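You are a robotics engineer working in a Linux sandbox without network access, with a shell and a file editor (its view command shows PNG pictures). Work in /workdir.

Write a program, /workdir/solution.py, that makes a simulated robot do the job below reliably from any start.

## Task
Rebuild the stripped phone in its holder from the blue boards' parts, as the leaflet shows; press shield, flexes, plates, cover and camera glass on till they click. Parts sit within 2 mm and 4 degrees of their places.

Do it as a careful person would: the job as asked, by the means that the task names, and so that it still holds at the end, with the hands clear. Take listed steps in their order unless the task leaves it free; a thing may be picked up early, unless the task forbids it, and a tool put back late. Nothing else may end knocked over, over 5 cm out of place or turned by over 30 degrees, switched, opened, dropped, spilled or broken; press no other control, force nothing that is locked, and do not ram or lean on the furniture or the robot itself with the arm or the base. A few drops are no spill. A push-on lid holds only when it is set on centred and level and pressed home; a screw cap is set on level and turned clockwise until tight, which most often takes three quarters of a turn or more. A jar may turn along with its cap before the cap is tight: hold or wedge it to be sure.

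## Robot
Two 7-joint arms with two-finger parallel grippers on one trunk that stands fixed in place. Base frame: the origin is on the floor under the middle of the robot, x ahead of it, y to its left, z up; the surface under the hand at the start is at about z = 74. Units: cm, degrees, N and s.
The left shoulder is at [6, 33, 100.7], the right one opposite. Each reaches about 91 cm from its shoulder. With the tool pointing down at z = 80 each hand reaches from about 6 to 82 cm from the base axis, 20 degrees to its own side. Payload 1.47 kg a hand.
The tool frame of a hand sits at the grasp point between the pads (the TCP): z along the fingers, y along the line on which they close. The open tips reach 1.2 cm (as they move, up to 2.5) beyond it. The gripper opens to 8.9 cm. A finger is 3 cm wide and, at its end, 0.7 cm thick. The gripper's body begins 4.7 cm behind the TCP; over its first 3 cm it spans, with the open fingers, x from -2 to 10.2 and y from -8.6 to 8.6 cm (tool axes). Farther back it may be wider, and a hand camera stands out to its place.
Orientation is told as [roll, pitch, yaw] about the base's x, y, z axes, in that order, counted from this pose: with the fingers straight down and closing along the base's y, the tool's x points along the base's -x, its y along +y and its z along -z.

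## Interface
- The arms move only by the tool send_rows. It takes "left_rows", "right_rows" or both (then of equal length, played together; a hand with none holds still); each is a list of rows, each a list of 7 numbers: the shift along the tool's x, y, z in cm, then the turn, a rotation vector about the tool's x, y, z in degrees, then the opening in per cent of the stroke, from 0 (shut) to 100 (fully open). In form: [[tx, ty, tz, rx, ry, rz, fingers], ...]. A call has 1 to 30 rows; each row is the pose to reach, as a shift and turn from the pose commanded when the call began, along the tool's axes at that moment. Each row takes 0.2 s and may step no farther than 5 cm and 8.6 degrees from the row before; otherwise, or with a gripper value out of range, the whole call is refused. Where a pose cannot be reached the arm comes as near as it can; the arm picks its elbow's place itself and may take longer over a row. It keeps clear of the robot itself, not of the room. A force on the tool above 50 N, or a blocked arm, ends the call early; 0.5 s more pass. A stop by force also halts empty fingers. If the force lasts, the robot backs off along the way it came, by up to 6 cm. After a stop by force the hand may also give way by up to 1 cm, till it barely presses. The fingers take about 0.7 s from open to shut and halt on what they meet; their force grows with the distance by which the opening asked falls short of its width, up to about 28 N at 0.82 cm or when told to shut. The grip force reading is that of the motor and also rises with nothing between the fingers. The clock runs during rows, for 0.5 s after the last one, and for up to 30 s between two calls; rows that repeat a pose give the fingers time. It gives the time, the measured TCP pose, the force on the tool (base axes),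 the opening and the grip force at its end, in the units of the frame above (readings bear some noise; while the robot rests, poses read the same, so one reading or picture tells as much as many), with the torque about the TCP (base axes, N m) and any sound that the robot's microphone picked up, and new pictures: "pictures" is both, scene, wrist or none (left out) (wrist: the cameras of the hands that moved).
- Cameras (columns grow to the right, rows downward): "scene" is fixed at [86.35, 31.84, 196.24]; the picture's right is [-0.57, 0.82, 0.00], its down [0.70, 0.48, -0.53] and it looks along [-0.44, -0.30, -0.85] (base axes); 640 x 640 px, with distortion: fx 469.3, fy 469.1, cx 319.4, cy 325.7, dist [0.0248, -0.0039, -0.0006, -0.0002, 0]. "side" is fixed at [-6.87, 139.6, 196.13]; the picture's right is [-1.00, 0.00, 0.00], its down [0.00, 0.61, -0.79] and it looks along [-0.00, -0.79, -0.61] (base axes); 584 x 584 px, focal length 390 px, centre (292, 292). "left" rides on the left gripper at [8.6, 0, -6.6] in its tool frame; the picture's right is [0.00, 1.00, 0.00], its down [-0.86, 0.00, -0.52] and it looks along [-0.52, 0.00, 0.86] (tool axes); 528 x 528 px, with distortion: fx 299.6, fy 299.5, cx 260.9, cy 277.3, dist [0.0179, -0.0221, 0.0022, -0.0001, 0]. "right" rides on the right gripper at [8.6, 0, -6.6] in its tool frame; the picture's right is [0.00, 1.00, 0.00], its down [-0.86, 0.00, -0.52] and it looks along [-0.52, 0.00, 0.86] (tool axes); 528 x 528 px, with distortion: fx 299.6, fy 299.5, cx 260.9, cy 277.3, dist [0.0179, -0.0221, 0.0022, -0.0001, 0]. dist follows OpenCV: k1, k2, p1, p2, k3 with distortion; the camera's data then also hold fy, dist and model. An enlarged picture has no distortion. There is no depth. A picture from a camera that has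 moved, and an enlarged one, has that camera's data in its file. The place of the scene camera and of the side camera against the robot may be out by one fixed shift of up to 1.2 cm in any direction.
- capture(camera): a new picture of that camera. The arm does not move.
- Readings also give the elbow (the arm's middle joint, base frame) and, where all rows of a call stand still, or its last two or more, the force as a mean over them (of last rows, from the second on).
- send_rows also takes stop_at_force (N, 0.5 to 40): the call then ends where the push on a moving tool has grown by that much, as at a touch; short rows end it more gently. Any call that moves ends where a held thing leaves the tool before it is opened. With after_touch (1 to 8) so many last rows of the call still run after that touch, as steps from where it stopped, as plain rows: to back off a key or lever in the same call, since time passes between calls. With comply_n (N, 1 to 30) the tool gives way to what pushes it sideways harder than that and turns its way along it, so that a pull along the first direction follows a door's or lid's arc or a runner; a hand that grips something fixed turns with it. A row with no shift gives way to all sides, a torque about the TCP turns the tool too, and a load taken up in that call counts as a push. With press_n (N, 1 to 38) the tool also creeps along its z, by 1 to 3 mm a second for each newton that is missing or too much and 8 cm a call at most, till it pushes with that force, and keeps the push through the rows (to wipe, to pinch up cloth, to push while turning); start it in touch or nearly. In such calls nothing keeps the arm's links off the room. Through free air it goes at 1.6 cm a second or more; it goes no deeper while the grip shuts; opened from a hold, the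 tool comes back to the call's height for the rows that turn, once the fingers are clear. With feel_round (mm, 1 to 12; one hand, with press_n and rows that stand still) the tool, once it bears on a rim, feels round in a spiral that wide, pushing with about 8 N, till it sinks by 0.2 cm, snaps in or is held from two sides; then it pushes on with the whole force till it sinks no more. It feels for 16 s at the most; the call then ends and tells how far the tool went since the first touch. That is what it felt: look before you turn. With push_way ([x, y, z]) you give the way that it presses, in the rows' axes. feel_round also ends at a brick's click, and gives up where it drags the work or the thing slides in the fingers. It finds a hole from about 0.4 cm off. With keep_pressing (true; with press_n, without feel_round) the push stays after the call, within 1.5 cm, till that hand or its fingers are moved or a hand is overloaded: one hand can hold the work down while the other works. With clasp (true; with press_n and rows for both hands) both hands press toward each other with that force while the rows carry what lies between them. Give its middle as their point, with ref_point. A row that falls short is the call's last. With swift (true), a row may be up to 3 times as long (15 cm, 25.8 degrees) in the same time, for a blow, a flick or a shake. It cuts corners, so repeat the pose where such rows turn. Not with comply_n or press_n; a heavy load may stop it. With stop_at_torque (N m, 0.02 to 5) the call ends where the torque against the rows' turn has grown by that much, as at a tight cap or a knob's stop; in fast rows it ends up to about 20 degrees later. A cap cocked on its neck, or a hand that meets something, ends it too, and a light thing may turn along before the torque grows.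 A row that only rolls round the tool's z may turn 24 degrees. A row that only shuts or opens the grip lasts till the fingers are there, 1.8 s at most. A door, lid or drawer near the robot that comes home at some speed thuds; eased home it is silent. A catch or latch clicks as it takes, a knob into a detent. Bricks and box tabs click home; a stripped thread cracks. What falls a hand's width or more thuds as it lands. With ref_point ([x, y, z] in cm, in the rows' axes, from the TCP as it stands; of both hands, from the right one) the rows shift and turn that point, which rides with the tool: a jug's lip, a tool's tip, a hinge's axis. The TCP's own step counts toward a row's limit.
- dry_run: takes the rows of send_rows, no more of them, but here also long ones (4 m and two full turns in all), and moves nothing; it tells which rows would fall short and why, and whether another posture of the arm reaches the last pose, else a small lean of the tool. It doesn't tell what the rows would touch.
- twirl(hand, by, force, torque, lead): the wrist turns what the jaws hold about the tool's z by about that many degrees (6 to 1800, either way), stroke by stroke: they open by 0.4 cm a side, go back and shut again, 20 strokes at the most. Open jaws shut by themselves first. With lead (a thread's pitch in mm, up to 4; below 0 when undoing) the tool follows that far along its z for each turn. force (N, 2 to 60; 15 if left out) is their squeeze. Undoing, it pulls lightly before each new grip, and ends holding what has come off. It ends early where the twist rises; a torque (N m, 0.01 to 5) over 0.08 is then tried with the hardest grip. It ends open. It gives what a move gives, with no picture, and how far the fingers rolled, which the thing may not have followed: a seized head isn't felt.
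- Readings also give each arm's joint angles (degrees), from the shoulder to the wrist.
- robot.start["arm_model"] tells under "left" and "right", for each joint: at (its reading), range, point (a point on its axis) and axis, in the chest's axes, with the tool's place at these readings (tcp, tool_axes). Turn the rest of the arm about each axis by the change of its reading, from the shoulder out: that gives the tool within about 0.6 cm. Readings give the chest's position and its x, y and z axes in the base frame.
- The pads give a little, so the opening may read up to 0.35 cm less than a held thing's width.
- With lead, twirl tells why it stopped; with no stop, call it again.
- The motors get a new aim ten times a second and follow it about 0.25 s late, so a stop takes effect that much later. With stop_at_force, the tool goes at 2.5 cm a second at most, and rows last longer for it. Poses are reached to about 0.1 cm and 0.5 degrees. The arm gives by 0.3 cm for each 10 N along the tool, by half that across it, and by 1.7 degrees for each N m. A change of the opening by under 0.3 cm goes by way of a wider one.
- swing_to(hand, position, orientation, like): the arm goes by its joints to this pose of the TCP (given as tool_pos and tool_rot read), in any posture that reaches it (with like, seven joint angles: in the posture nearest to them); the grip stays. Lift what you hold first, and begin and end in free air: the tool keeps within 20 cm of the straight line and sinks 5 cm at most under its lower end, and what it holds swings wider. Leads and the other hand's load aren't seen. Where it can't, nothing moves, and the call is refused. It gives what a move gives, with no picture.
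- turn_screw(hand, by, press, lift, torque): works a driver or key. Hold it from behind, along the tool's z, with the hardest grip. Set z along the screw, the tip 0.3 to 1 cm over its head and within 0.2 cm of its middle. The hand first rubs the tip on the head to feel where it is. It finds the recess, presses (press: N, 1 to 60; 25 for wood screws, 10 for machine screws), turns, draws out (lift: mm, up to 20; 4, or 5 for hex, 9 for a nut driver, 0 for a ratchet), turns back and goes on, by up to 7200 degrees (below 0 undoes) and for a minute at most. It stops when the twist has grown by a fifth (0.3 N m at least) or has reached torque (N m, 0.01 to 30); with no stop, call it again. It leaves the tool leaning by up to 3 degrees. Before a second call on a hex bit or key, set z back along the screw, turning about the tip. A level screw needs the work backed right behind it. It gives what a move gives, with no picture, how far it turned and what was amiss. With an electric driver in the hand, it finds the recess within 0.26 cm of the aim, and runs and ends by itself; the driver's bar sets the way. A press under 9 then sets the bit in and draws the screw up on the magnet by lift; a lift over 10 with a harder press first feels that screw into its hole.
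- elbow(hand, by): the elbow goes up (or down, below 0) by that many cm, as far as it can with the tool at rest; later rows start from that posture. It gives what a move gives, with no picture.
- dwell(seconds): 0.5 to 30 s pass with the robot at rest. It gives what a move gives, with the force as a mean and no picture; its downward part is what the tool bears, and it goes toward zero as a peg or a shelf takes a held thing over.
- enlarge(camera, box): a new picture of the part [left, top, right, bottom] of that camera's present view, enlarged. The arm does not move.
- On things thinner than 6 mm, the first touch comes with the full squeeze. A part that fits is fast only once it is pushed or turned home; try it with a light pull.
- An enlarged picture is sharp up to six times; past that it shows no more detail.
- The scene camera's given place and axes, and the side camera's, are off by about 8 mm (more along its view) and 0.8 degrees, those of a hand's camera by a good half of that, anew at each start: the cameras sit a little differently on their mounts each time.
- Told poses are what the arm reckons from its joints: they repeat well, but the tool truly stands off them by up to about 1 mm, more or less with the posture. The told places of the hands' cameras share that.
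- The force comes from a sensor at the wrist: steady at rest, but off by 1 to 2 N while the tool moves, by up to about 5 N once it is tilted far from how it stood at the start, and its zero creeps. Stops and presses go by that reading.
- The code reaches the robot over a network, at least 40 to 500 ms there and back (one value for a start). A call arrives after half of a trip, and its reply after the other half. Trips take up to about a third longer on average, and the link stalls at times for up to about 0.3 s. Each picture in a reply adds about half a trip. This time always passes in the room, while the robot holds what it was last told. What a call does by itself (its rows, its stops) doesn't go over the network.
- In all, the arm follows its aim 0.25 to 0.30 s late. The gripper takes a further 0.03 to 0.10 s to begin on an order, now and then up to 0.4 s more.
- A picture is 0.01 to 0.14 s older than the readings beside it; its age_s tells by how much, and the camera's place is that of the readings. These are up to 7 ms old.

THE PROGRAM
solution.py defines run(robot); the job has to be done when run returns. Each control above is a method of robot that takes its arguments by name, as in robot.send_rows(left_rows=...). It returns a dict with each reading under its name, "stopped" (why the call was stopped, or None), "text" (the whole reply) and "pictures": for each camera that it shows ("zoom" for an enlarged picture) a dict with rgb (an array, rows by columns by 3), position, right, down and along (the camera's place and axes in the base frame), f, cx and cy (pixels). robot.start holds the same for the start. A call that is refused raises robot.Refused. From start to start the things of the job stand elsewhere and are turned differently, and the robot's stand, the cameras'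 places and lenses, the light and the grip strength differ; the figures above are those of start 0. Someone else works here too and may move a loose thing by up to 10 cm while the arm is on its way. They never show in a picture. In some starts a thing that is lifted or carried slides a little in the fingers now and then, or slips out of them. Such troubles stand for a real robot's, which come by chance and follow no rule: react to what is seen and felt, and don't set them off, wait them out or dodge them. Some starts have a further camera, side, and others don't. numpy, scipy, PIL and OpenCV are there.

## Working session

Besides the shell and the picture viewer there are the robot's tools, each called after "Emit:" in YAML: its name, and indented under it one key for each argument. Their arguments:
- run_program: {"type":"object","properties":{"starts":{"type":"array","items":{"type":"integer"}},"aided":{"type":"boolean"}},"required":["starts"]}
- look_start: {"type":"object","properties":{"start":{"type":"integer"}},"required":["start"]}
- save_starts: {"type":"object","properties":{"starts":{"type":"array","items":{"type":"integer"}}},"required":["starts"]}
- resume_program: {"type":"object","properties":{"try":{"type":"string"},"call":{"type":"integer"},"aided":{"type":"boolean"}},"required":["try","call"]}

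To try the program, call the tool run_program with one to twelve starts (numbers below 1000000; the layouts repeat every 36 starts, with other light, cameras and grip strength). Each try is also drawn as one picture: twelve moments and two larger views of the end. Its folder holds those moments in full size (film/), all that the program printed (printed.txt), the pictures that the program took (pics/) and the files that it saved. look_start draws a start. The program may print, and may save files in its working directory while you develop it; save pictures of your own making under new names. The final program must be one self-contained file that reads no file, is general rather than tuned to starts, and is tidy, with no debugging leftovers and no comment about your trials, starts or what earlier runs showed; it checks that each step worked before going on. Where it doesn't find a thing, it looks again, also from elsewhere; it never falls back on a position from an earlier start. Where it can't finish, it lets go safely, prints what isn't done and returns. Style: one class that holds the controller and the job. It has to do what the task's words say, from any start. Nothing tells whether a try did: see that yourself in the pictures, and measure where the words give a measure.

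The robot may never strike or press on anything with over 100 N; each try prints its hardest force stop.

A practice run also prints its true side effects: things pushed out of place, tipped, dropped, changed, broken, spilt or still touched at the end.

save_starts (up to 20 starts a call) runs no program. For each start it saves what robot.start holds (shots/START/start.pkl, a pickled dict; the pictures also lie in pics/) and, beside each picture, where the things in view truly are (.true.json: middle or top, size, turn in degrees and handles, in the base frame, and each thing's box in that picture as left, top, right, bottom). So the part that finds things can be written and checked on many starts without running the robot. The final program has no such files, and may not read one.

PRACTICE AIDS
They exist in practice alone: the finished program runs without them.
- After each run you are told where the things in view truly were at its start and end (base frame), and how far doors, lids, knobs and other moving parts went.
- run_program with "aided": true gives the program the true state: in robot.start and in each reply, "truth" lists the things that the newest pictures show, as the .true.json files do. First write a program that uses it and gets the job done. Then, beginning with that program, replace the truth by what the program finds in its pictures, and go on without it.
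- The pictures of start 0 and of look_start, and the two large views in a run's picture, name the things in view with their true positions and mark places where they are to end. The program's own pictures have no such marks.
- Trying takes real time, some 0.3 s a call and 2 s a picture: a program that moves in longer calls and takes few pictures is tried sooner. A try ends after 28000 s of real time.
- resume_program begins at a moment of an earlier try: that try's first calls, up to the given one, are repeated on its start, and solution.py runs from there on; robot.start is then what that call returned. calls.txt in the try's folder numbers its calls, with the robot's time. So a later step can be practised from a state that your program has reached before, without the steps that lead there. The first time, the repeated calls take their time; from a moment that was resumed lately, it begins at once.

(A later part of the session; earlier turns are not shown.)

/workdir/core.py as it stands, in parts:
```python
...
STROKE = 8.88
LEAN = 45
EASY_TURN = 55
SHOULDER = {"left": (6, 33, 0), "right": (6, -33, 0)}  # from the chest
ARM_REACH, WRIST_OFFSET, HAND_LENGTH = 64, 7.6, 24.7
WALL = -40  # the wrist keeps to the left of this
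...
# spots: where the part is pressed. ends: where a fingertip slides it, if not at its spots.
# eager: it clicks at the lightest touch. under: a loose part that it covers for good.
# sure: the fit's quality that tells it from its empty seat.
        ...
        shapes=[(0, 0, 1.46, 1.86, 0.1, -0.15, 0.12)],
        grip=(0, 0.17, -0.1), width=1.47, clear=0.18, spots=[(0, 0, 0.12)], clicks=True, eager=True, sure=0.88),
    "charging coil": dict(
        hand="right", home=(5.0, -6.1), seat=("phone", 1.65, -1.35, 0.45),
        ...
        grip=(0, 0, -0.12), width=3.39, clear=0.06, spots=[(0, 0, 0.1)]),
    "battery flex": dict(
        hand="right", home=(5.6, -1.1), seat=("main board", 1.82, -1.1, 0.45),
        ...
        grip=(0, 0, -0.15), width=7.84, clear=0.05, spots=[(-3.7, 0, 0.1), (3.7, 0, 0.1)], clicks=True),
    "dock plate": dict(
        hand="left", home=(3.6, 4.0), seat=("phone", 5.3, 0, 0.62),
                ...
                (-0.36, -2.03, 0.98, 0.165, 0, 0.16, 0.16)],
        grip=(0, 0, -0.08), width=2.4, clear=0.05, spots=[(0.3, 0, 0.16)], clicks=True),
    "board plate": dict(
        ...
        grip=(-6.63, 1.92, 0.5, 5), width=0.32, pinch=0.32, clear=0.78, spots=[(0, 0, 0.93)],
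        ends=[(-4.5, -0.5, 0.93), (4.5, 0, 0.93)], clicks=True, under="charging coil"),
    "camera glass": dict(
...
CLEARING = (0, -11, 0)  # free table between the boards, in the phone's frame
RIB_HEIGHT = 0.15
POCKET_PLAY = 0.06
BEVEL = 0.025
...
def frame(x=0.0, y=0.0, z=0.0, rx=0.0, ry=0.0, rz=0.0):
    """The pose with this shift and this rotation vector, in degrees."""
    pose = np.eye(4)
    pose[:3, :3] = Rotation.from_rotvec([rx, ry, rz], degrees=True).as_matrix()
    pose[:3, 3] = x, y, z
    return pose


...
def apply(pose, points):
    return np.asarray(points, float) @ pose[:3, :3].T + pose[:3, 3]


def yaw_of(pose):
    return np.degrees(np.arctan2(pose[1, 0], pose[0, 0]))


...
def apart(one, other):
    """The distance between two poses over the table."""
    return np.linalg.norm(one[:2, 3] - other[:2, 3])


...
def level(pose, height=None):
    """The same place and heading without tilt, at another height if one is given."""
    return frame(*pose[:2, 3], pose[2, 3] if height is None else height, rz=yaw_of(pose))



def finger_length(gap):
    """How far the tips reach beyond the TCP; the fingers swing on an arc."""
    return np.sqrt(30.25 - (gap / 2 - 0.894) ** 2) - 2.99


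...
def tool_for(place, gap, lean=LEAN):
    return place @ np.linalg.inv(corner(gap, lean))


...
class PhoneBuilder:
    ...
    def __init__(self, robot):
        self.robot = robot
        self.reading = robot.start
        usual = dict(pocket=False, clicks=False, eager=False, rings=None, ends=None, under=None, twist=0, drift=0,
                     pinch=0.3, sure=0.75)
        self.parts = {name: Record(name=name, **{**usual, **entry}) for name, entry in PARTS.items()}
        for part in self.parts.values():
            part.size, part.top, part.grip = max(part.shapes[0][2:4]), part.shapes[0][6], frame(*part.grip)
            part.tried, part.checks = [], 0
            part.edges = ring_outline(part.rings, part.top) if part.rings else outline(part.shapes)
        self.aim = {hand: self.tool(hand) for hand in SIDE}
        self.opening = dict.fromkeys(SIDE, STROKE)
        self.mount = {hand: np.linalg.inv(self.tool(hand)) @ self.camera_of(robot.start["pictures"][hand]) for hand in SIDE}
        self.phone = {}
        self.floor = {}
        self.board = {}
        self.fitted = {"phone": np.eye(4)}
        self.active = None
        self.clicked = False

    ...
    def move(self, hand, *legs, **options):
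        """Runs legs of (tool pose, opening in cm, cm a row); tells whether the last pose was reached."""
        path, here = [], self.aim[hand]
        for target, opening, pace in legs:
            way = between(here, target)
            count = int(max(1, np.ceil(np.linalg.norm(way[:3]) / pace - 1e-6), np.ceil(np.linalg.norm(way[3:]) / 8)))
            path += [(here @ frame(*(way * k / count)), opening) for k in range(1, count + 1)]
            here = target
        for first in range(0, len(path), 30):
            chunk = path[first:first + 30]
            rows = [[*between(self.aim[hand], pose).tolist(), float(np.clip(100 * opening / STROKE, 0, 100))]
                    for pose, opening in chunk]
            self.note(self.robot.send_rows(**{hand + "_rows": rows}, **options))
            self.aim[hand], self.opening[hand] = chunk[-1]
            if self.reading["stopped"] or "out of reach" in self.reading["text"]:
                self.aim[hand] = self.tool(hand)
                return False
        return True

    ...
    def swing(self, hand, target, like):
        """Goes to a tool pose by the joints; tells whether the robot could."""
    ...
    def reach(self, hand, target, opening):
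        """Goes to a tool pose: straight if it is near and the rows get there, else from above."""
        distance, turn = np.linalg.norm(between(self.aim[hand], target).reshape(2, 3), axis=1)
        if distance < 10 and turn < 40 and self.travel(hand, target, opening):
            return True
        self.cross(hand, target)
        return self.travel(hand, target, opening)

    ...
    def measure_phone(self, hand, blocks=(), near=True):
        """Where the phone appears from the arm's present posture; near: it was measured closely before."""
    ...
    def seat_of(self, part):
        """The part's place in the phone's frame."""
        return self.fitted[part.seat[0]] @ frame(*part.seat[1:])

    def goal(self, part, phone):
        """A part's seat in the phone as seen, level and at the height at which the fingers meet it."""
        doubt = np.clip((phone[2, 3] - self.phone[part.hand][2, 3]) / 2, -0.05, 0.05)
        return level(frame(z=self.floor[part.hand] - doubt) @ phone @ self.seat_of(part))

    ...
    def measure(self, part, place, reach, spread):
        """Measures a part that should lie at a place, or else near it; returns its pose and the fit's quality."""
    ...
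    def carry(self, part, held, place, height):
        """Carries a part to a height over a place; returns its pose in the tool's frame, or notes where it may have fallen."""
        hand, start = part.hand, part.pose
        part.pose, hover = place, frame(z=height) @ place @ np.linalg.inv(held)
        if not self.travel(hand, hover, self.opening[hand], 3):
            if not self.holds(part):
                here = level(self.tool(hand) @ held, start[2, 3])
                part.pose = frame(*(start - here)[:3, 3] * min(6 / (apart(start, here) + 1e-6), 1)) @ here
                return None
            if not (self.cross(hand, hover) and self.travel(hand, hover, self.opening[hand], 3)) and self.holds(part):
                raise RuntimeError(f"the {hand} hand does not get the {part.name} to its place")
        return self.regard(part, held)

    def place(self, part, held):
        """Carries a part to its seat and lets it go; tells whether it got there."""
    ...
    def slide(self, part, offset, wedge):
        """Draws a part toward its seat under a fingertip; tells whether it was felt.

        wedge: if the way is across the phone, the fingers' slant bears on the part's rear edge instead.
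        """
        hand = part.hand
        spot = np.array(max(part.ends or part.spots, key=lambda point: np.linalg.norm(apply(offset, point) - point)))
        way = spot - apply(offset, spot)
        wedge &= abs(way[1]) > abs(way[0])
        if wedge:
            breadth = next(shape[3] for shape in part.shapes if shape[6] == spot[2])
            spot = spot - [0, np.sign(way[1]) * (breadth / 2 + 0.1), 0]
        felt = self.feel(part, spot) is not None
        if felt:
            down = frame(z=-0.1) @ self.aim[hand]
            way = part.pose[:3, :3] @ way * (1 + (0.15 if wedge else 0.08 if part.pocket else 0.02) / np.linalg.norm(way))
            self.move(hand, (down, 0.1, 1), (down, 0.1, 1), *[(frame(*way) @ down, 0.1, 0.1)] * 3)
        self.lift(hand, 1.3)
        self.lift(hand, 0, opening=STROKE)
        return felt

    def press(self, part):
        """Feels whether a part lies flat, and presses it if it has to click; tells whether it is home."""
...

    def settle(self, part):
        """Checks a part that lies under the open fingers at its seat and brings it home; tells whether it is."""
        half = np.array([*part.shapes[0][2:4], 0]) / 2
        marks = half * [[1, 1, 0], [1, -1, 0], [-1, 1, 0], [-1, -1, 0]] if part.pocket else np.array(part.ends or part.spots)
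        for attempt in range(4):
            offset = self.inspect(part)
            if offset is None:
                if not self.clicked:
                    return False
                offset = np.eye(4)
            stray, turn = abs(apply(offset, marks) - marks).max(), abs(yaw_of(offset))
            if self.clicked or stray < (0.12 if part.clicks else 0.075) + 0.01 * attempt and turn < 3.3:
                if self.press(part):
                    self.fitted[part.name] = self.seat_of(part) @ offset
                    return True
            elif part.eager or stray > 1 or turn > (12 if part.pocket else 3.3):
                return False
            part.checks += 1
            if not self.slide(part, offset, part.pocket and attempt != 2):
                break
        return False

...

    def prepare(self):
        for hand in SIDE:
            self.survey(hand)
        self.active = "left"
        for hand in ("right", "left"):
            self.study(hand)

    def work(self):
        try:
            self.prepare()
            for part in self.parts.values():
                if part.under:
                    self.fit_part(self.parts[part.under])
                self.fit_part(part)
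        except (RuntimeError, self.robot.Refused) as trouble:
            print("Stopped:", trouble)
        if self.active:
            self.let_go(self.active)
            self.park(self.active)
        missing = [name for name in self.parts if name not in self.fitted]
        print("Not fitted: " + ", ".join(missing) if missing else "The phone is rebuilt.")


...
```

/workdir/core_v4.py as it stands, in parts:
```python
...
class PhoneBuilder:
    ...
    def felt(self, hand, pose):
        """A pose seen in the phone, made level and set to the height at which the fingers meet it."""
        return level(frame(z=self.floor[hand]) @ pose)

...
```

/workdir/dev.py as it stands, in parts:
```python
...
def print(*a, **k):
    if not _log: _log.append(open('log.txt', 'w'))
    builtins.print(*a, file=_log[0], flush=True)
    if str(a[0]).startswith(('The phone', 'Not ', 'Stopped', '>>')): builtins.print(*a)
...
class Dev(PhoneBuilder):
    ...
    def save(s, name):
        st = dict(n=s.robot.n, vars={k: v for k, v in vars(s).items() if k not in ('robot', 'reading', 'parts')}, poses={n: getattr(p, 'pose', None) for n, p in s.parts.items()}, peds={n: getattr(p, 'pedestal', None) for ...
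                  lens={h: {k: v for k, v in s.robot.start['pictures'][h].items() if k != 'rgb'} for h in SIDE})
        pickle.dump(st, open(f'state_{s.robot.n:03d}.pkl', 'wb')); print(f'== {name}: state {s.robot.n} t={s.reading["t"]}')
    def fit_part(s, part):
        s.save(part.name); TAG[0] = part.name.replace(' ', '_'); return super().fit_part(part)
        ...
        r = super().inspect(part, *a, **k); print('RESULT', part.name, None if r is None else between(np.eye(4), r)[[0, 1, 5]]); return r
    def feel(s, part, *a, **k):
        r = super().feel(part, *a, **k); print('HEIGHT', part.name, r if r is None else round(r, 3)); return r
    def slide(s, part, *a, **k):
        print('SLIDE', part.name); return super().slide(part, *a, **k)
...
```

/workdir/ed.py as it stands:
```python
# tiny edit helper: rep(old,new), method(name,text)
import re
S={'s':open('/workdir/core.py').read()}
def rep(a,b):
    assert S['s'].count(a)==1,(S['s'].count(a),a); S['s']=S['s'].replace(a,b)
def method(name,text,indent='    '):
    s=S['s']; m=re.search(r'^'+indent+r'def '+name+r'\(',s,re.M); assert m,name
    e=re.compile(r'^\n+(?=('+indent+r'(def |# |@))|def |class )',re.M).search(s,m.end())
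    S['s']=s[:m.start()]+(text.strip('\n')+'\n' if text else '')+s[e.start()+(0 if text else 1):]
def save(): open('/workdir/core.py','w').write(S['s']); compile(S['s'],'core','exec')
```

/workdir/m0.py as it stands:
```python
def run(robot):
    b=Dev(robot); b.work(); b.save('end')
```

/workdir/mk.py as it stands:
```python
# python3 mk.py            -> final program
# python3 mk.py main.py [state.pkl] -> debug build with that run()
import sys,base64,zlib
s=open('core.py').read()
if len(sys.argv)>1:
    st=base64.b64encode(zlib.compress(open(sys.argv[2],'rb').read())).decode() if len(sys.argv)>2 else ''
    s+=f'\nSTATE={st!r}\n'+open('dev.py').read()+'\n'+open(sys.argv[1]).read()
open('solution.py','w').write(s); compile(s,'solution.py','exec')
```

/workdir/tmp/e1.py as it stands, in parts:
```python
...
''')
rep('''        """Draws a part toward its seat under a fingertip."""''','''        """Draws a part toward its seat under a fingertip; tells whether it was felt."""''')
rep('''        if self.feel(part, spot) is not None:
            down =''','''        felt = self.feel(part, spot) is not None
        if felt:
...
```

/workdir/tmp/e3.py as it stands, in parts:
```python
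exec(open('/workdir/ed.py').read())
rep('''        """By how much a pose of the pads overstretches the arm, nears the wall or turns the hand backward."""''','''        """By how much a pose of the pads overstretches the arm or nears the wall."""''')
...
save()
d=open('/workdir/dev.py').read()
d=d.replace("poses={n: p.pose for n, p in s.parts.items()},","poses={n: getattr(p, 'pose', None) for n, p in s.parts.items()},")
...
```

View /workdir/tmp/a.png

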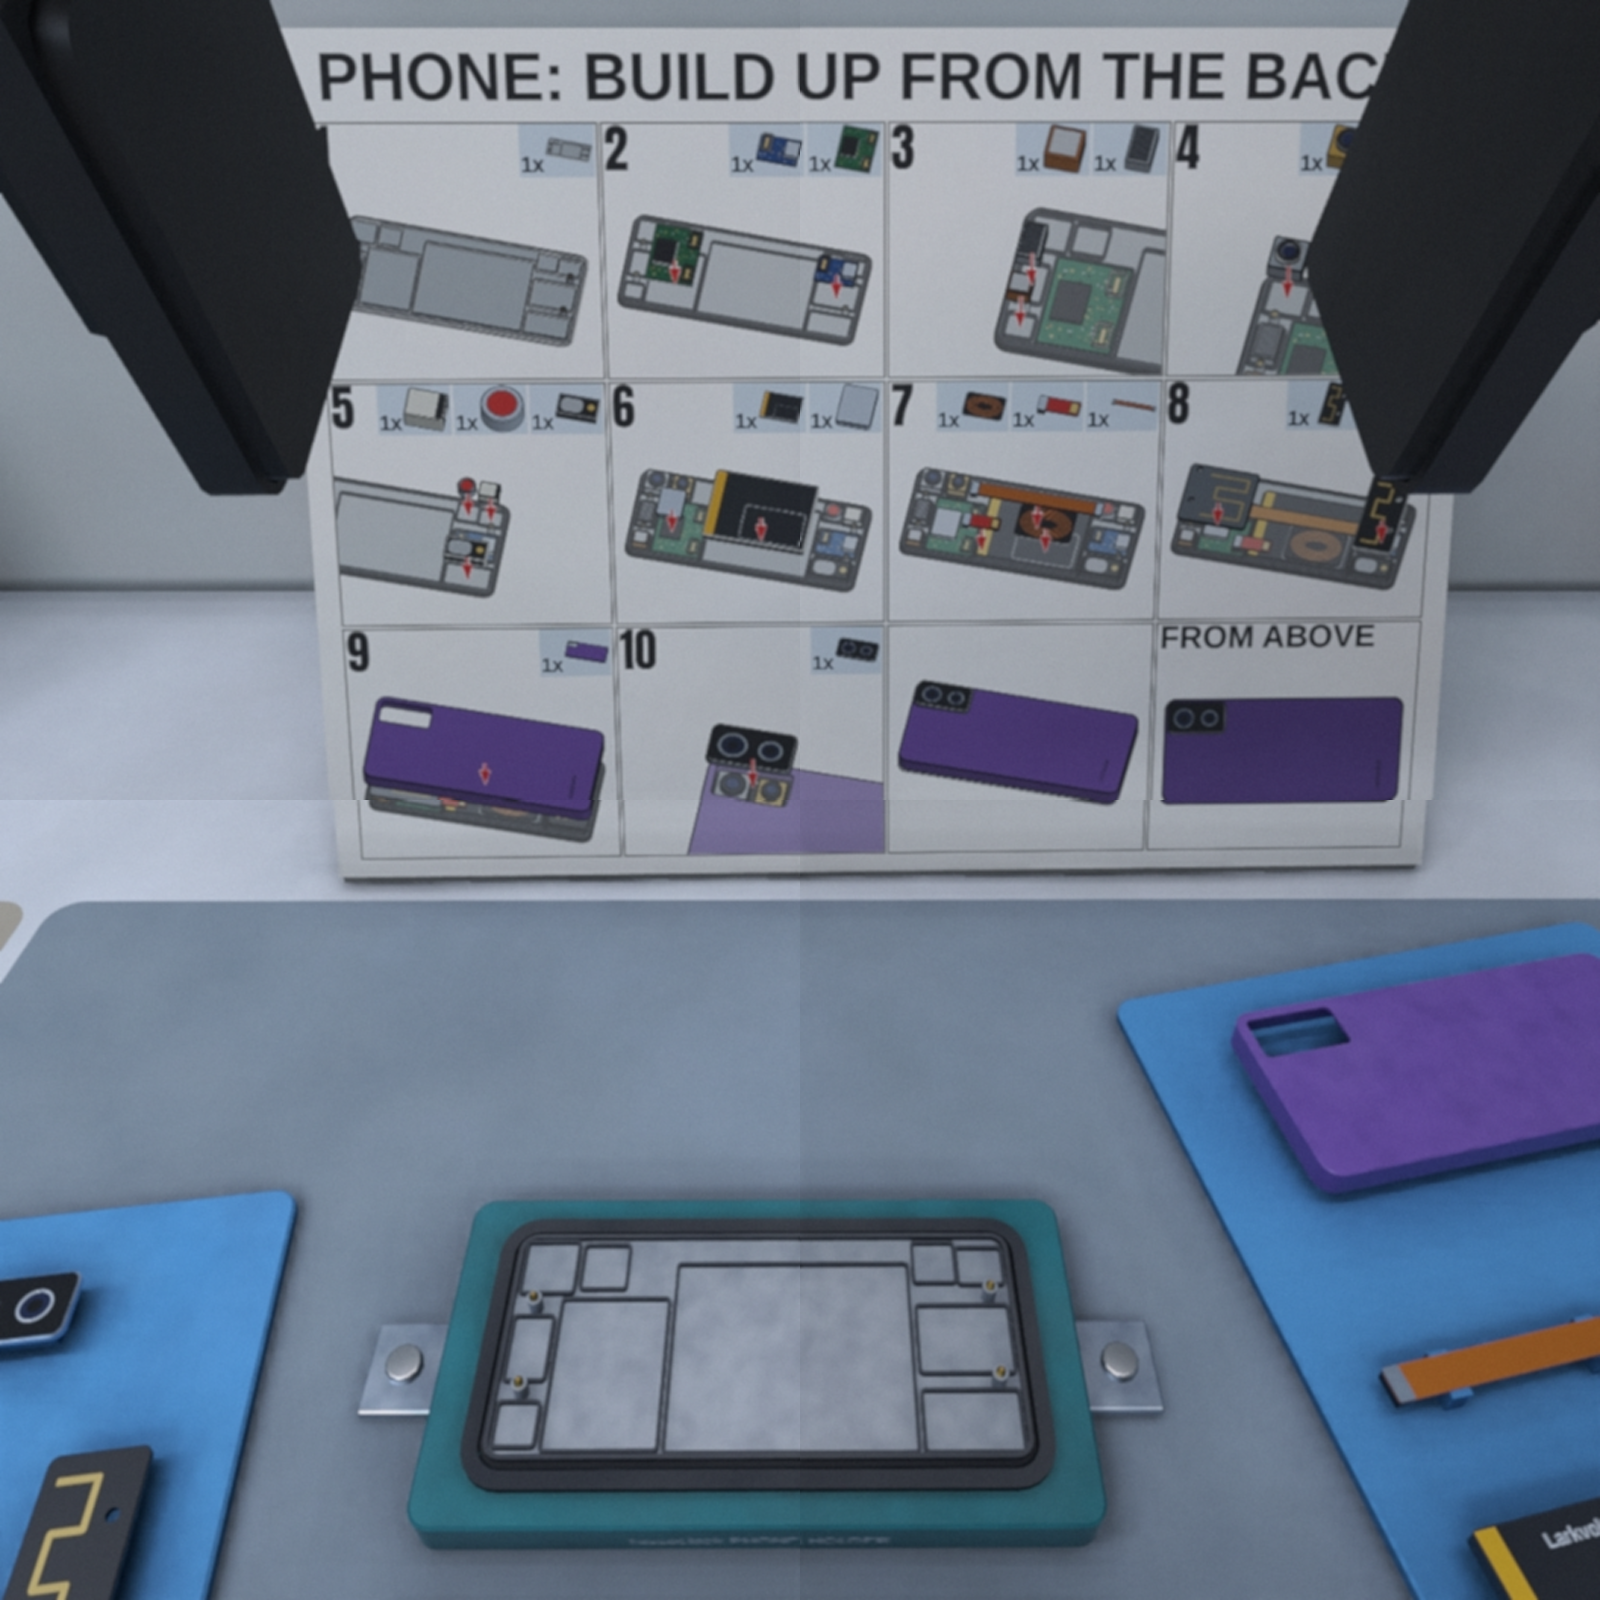

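```bash
cd /workdir && python3 - <<'EOF'
import glob,re
for r in sorted(glob.glob('runs/03[0-3]_*')):
    t=open(r+'/log.txt').read()
    ev=re.findall(r'^(RESULT|SLIDE|HEIGHT|GRIP) ([a-z]+(?: [a-z]+)?) ?(.*)$',t,re.M)
    for i,e in enumerate(ev):
        if e[0]=='SLIDE':
            prev=[x for x in ev[:i] if x[0]=='RESULT'][-1]
            nxt=ev[i+2] if i+2<len(ev) else ('','','')
            f=lambda s:' '.join('%+.2f'%float(x) for x in s.strip('[]').split()) if s.startswith('[') else s
            if e[1] not in('charging coil',): print(r[5:],e[1].ljust(15),f(prev[2]),'preH' if ev[i-1][0]=='HEIGHT' else '    ',ev[i-1][2] if ev[i-1][0]=='HEIGHT' else '     ','H',ev[i+1][2],'->',nxt[0][:4],f(nxt[2]))
EOF
```

```text
030_start102 long flex       +0.06 -0.04 -1.24            H 0.056 -> RESU +0.05 -0.03 +0.35
030_start110 main camera     -0.01 +0.14 -0.03            H 0.127 -> RESU +0.01 -0.01 +0.06
030_start76 dock board      -0.08 -0.01 -0.74            H -0.015 -> RESU +0.04 +0.00 -0.94
030_start76 battery         +0.07 +0.04 -0.05            H -0.013 -> RESU +0.02 -0.06 +0.03
030_start81 dock board      -0.08 +0.00 -0.25            H 0.019 -> RESU +0.03 +0.03 +0.24
030_start81 battery         +0.05 +0.08 -0.41            H 0.036 -> RESU -0.01 -0.08 -0.08
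030_start85 board plate     -0.02 -0.10 +1.55            H 0.077 -> RESU -0.01 -0.06 +1.34
030_start89 main camera     -0.00 -0.09 +0.51            H 0.143 -> RESU -0.01 -0.10 +0.33
030_start89 main camera     -0.01 -0.10 +0.33            H 0.122 -> RESU -0.02 -0.10 +0.23
030_start89 main camera     -0.02 -0.10 +0.23            H 0.12 -> RESU -0.03 -0.10 +0.20
030_start89 main camera     -0.03 -0.10 +0.20            H 0.158 -> HEIG 0.137
030_start89 main camera     -0.07 -0.04 -5.79            H 0.15 -> RESU -0.00 -0.14 -3.84
030_start89 main camera     -0.00 -0.14 -3.84            H 0.11 -> RESU -0.01 -0.17 -3.84
030_start89 main camera     -0.01 -0.17 -3.84            H 0.12 -> RESU -0.02 -0.17 -3.75
030_start89 main camera     -0.02 -0.17 -3.75            H 0.118 -> HEIG 0.138
030_start89 main camera     +0.01 -0.06 +4.28            H 0.099 -> RESU +0.01 -0.07 +1.93
030_start89 main camera     +0.01 -0.07 +1.93            H 0.157 -> RESU +0.01 -0.07 +3.15
030_start89 main camera     +0.01 -0.07 +3.15            H 0.151 -> RESU +0.00 -0.06 +1.65
032_start110 main camera     -0.01 +0.22 +0.78 preH 0.104 H 0.064 -> RESU +0.01 -0.06 +0.01
032_start110 main camera     -0.01 -0.10 -0.72 preH 0.148 H None -> RESU -0.01 +0.01 -1.11
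032_start110 main camera     +0.01 -0.13 -0.34 preH 0.117 H 0.028 -> RESU -0.02 -0.06 -0.44
032_start110 main camera     -0.02 -0.06 -0.44 preH 0.115 H 0.105 -> RESU -0.02 -0.14 -0.56
032_start110 main camera     -0.02 -0.14 -0.56 preH 0.127 H 0.037 -> RESU +0.01 -0.06 -0.13
032_start110 main camera     +0.01 -0.06 -0.13 preH 0.111 H 0.121 -> GRIP +0.04 -0.43 +0.29
032_start110 main camera     +0.01 +0.12 -0.89 preH 0.105 H 0.004 -> RESU -0.02 -0.05 -0.01
032_start110 main camera     -0.02 -0.11 -1.01 preH 0.099 H 0.032 -> RESU +0.02 +0.05 -0.02
032_start12 main camera     +0.01 -0.11 +0.49 preH 0.118 H 0.048 -> RESU -0.01 -0.04 -0.68
032_start12 main camera     -0.01 -0.04 -0.68 preH 0.113 H 0.129 -> RESU -0.01 +0.02 +0.14
032_start12 main camera     -0.01 -0.02 -2.00 preH 0.125 H None -> RESU -0.01 +0.02 -0.00
032_start12 main camera     -0.01 -0.11 +0.21 preH 0.137 H 0.037 -> RESU +0.03 +0.02 +0.48
032_start12 main camera     -0.00 -0.04 -2.88 preH 0.108 H 0.038 -> RESU +0.01 +0.04 -0.90
032_start12 main camera     +0.00 -0.07 +0.06 preH 0.132 H -0.038 -> RESU +0.02 +0.02 -0.16
032_start12 main camera     -0.00 -0.12 -2.47 preH 0.111 H -0.03 -> RESU +0.02 +0.03 -0.05
032_start12 main camera     -0.02 -0.13 +1.60 preH 0.105 H 0.015 -> RESU +0.02 +0.02 +0.02
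032_start23 main camera     +0.01 -0.12 -0.96 preH 0.1 H 0.02 -> RESU -0.01 +0.04 +0.02
032_start23 main camera     -0.02 -0.12 -0.32 preH 0.103 H 0.033 -> RESU +0.01 +0.03 -0.69
032_start23 main camera     -0.03 -0.09 -2.26 preH 0.083 H 0.023 -> RESU -0.00 +0.04 -0.08
032_start28 main camera     +0.01 -0.12 -0.27 preH 0.1 H 0.037 -> RESU +0.03 +0.03 -0.15
032_start28 main camera     +0.00 -0.04 +0.50 preH 0.115 H -0.206 -> RESU +0.00 +0.03 -0.55
032_start28 main camera     -0.02 -0.12 -0.69 preH 0.091 H 0.011 -> RESU +0.01 +0.03 +1.48
032_start34 main camera     -0.01 -0.13 +0.21 preH 0.113 H 0.032 -> RESU +0.02 +0.02 +0.01
032_start34 main camera     +0.03 +0.11 -2.05 preH 0.123 H None -> RESU +0.01 -0.03 -0.03
032_start34 main camera     +0.02 -0.14 +1.74 preH 0.088 H 0.018 -> RESU +0.03 +0.02 -1.55
032_start34 main camera     +0.04 +0.10 +0.95 preH 0.089 H 0.029 -> RESU +0.01 -0.05 +2.20
032_start34 main camera     -0.06 -0.04 -0.81 preH 0.153 H 0.162 -> RESU +0.04 +0.02 -0.24
032_start34 main camera     +0.01 -0.14 +0.13 preH 0.097 H 0.027 -> RESU -0.00 +0.02 -0.15
032_start72 main camera     +0.01 -0.14 +1.67 preH 0.094 H 0.024 -> RESU -0.01 -0.00 +0.13
032_start72 main camera     +0.01 -0.10 +1.22 preH 0.093 H 0.013 -> RESU +0.00 +0.03 +0.01
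032_start72 main camera     -0.01 +0.02 +0.86 preH None H None -> RESU -0.02 -0.06 +0.17
032_start72 main camera     -0.02 -0.10 +0.22 preH 0.122 H 0.052 -> RESU -0.02 +0.02 -0.01
032_start77 main camera     -0.02 +0.18 +2.73 preH 0.127 H 0.047 -> RESU -0.01 -0.06 +0.03
032_start77 main camera     +0.03 -0.11 +1.47 preH 0.114 H 0.024 -> RESU +0.04 +0.03 +1.82
032_start77 main camera     -0.08 +0.01 -0.21 preH 0.142 H 0.152 -> RESU -0.03 -0.00 -0.13
032_start77 main camera     -0.03 -0.00 -0.13 preH 0.119 H 0.119 -> RESU -0.02 -0.01 +3.06
032_start77 main camera     +0.01 -0.06 +0.54 preH 0.108 H -0.001 -> RESU +0.04 +0.00 -0.04
032_start77 main camera     -0.01 +0.13 +2.09 preH 0.112 H None -> RESU +0.03 -0.04 -0.01
032_start77 main camera     +0.01 +0.14 -0.66 preH 0.133 H 0.043 -> RESU +0.01 -0.06 -0.04
032_start77 main camera     +0.01 -0.15 +1.44 preH 0.124 H 0.034 -> RESU +0.00 +0.02 +0.04
032_start89 main camera     +0.01 +0.03 -0.35 preH 0.112 H None -> RESU +0.00 -0.06 +0.09
032_start89 main camera     -0.02 -0.15 -0.76 preH 0.119 H 0.038 -> RESU -0.00 +0.02 +0.99
032_start89 main camera     +0.03 -0.14 +0.54 preH 0.089 H 0.019 -> RESU -0.01 +0.04 +1.32
032_start89 main camera     +0.00 -0.13 +0.03 preH 0.111 H -0.03 -> RESU +0.01 +0.04 -0.06
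033_start111 dock board      -0.10 +0.01 -0.26            H 0.012 -> RESU +0.03 +0.00 -1.27
033_start114 headphone jack  -0.01 +0.06 +1.93            H None -> HEIG -0.002
033_start115 headphone jack  -0.08 +0.01 +1.24            H 0.16 -> RESU -0.03 +0.02 +0.42
033_start115 battery         +0.07 +0.07 -0.27            H None -> HEIG 0.001
033_start115 battery         +0.05 +0.07 -0.30            H -0.11 -> RESU +0.01 -0.05 +0.02
033_start117 long flex       -0.01 -0.00 +0.13 preH 0.057 H 0.176 -> RESU +0.01 -0.06 -0.93
033_start118 headphone jack  +0.01 -0.07 +1.58            H 0.087 -> RESU -0.01 -0.01 -0.78
033_start119 long flex       +0.04 +0.04 -0.00 preH 0.134 H 0.132 -> RESU +0.01 -0.04 +0.86
033_start122 main board      -0.01 +0.02 +0.15 preH 0.081 H -0.104 -> RESU -0.01 -0.04 -0.04
033_start122 battery         +0.05 +0.07 -0.29            H None -> HEIG -0.008
033_start122 battery         +0.06 +0.06 -0.29            H None -> HEIG -0.008
033_start122 long flex       -0.02 +0.02 +0.32 preH 0.095 H 0.046 -> RESU +0.09 -0.04 -0.89
```

```bash
cd /workdir && cat > tmp/e12.py <<'EOF'
exec(open('/workdir/ed.py').read())
s=S['s']
a=s.index('    "charging coil": dict('); b=s.index('    "battery flex": dict('); c=s.index('    "dock plate": dict(')
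S['s']=s[:a]+s[b:c]+s[a:b]+s[c:]
rep('''under: a loose part that it covers for good.''','''traps: loose parts that are checked once more before it goes on.''')
rep('''        grip=(0, 0.17, -0.1), width=1.47, clear=0.18, spots=[(0, 0, 0.12)], clicks=True, eager=True, sure=0.88),''',
'''        grip=(0, 0.17, -0.1), width=1.47, clear=0.18, spots=[(0, 0, 0.12)], clicks=True, eager=True, sure=0.88,
        traps=["main board", "dock board", "battery"]),''')
rep('''        grip=(0, 0, -0.08), width=2.4, clear=0.05, spots=[(0.3, 0, 0.16)], clicks=True),''',
'''        grip=(0, 0, -0.08), width=2.4, clear=0.05, spots=[(0.3, 0, 0.16)], clicks=True,
        traps=["front camera", "ear speaker", "coin motor", "headphone jack", "speaker box"]),''')
rep('''clicks=True, under="charging coil"),''','''clicks=True, traps=["wide camera", "main camera", "charging coil"]),''')
rep('''ends=None, under=None,''','''ends=None, traps=(),''')
rep('''EASY_TURN = 55
''','''EASY_TURN = 55
PACE = 1.2  # cm a row over the table: within longer rows the hand dips
''')
rep('''            count = int(max(1, np.ceil(np.linalg.norm(way[:3]) / pace - 1e-6), np.ceil(np.linalg.norm(way[3:]) / 8)))
''','''            steps = np.linalg.norm(way.reshape(2, 3), axis=1) / [pace, np.clip(4 * pace, 2, 8)]
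            count = max(1, int(np.ceil(steps.max() - 1e-6)))
''')
method('travel','''
    def travel(self, hand, target, opening):
        """Goes over to a tool pose by way of the greater height; the last swing sheds what the rows have strayed."""
        here = self.aim[hand]
        rise = target[2, 3] - here[2, 3]
        legs = [(target, opening, PACE)]
        if rise > 0.2:
            legs = [(frame(z=rise) @ here, self.opening[hand], 2), *legs]
        elif rise < -0.5:
            legs = [(frame(z=-rise) @ target, opening, PACE), (target, opening, min(2.5, -rise / 2))]
        if not self.move(hand, *legs):
            return False
        self.swing(hand, target, self.reading[hand + "_joint angles"])
        return True
''')
rep('''if not self.travel(hand, hover, self.opening[hand], 3):''','''if not self.travel(hand, hover, self.opening[hand]):''')
rep('''self.travel(hand, hover, self.opening[hand], 3))''','''self.travel(hand, hover, self.opening[hand]))''')
rep('''min(6 / (apart(start, here) + 1e-6), 1))''','''min(2 * PACE / (apart(start, here) + 1e-6), 1))''')
method('inspect','''
    def inspect(self, part, phone):
        """Measures a part in the phone; returns its pose in its seat's frame, or None."""
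        seat, turn = phone @ self.seat_of(part), 1.5 if part.pocket else 5
        pose, quality = self.measure(part, seat @ frame(z=0.1 * part.clicks), (0.3, 0.3, 0, 0, 0, turn),
                                     (0.2, 0.2, 0.006 * part.size, 0, 0, turn))
        if quality < 0.6:
            return None
        offset = level(np.linalg.inv(seat) @ pose, 0)
        part.pose = self.goal(part, phone) @ offset
        return offset
''')
rep('''        """Draws a part toward its seat under a fingertip; tells whether it was felt.
''','''        """Draws a part toward its seat under a fingertip.
''')
rep('''        felt = self.feel(part, spot) is not None
        if felt:
''','''        if self.feel(part, spot) is not None:
''')
rep('''opening=STROKE)
        return felt
''','''opening=STROKE)
''')
method('settle','''
    def settle(self, part):
        """Checks a part that lies under the open fingers at its seat and brings it home; tells whether it is."""
        for attempt in range(4):
            offset = self.inspect(part, self.measure_phone(part.hand))
            if offset is None:
                if not self.clicked:
                    return False
                offset = np.eye(4)
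            if self.clicked or sits(part, offset, 0.01 * attempt):
                if self.press(part):
                    self.fitted[part.name] = self.seat_of(part) @ offset
                    return True
            elif part.eager or apart(offset, np.eye(4)) > 1 or abs(yaw_of(offset)) > (12 if part.pocket else MAX_TURN):
                return False
            part.checks += 1
            self.slide(part, offset, part.pocket and attempt != 2)
        return False
''')
rep('''    def prepare(self):
''','''    def review(self, names):
        """Looks once more at loose parts in the phone, and refits any that has left its place."""
        hand = self.active
        self.reach(hand, tool_for(level(self.phone[hand]) @ frame(0, -6.5, 4), 0), 0)
        phone = self.measure_phone(hand)
        parts = [self.parts[name] for name in names]
        offsets = [self.inspect(Record(**{**vars(part), "hand": hand}), phone) for part in parts]
        for part, offset in zip(parts, offsets):
            if offset is None or not sits(part, offset, 0.04):
                self.fit_part(part)

    def prepare(self):
''')
rep('''                if part.under:
                    self.fit_part(self.parts[part.under])
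''','''                if part.traps:
                    self.review(part.traps)
''')
rep('''RIB_HEIGHT = 0.15
''','''MAX_TURN = 3.3
RIB_HEIGHT = 0.15
''')
rep('''


def finger_length(gap):''','''

def sits(part, offset, slack):
    """Whether a part lies well at this offset from its seat."""
    corners = np.array([*part.shapes[0][2:4], 0]) / 2 * [[1, 1, 0], [1, -1, 0], [-1, 1, 0], [-1, -1, 0]]
    marks = corners if part.pocket else np.array(part.ends or part.spots)
    limit = 0.12 if part.clicks else 0.07 + 0.006 * part.size
    return abs(apply(offset, marks) - marks).max() < limit + slack and abs(yaw_of(offset)) < MAX_TURN


def finger_length(gap):''')
save()
EOF
python3 tmp/e12.py && python3 - <<'EOF'
s=open('/workdir/dev.py').read()
s=s.replace("    def feel(s, part","    def review(s, names):\n        s.save('review'); TAG[0] = 'review'; return super().review(names)\n    def feel(s, part")
open('/workdir/dev.py','w').write(s)
EOF
cat sm.py; python3 mk.py m0.py
```

```text
import sys,re
for d in sys.argv[1:]:
    print('#####',d); line=''
    for l in open(d+('/log.txt' if __import__('os').path.exists(d+'/log.txt') else '/printed.txt')):
        l=l.rstrip()
        if l.startswith('=='): print(line); line=l[3:].split(':')[0][:10].ljust(10)+' '+l.split()[-2]
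        elif l.startswith('  fit'): line+=' q'+re.search(r'q=(\S+)',l)[1][-3:].replace('.00','1')
        elif l.startswith('RESULT'): line+=' R'+(re.sub(r'\s+',' ',l[l.index('['):]) if '[' in l else 'None')
        elif l.startswith('HEIGHT'): line+=' H'+l.split()[-1]
        elif l.startswith('GRIP') and 'None' in l: line+=' NOGRIP'
        elif l.startswith('#'):
            if 'snap' in l: line+=' SNAP'
            for k in ('thud','left the tool','out of reach','blocked','crack'):
                if k in l: line+=' !'+k+l.split()[0]
            if 'stopped' in l and 'changed by' not in l and ' DRY ' not in l: line+=' !STOP'+l.split()[0]
        elif not l.startswith(('GRIP','TARGET','TRUTH')): line+=' <'+l[:50]+'>'
    print(line)
```

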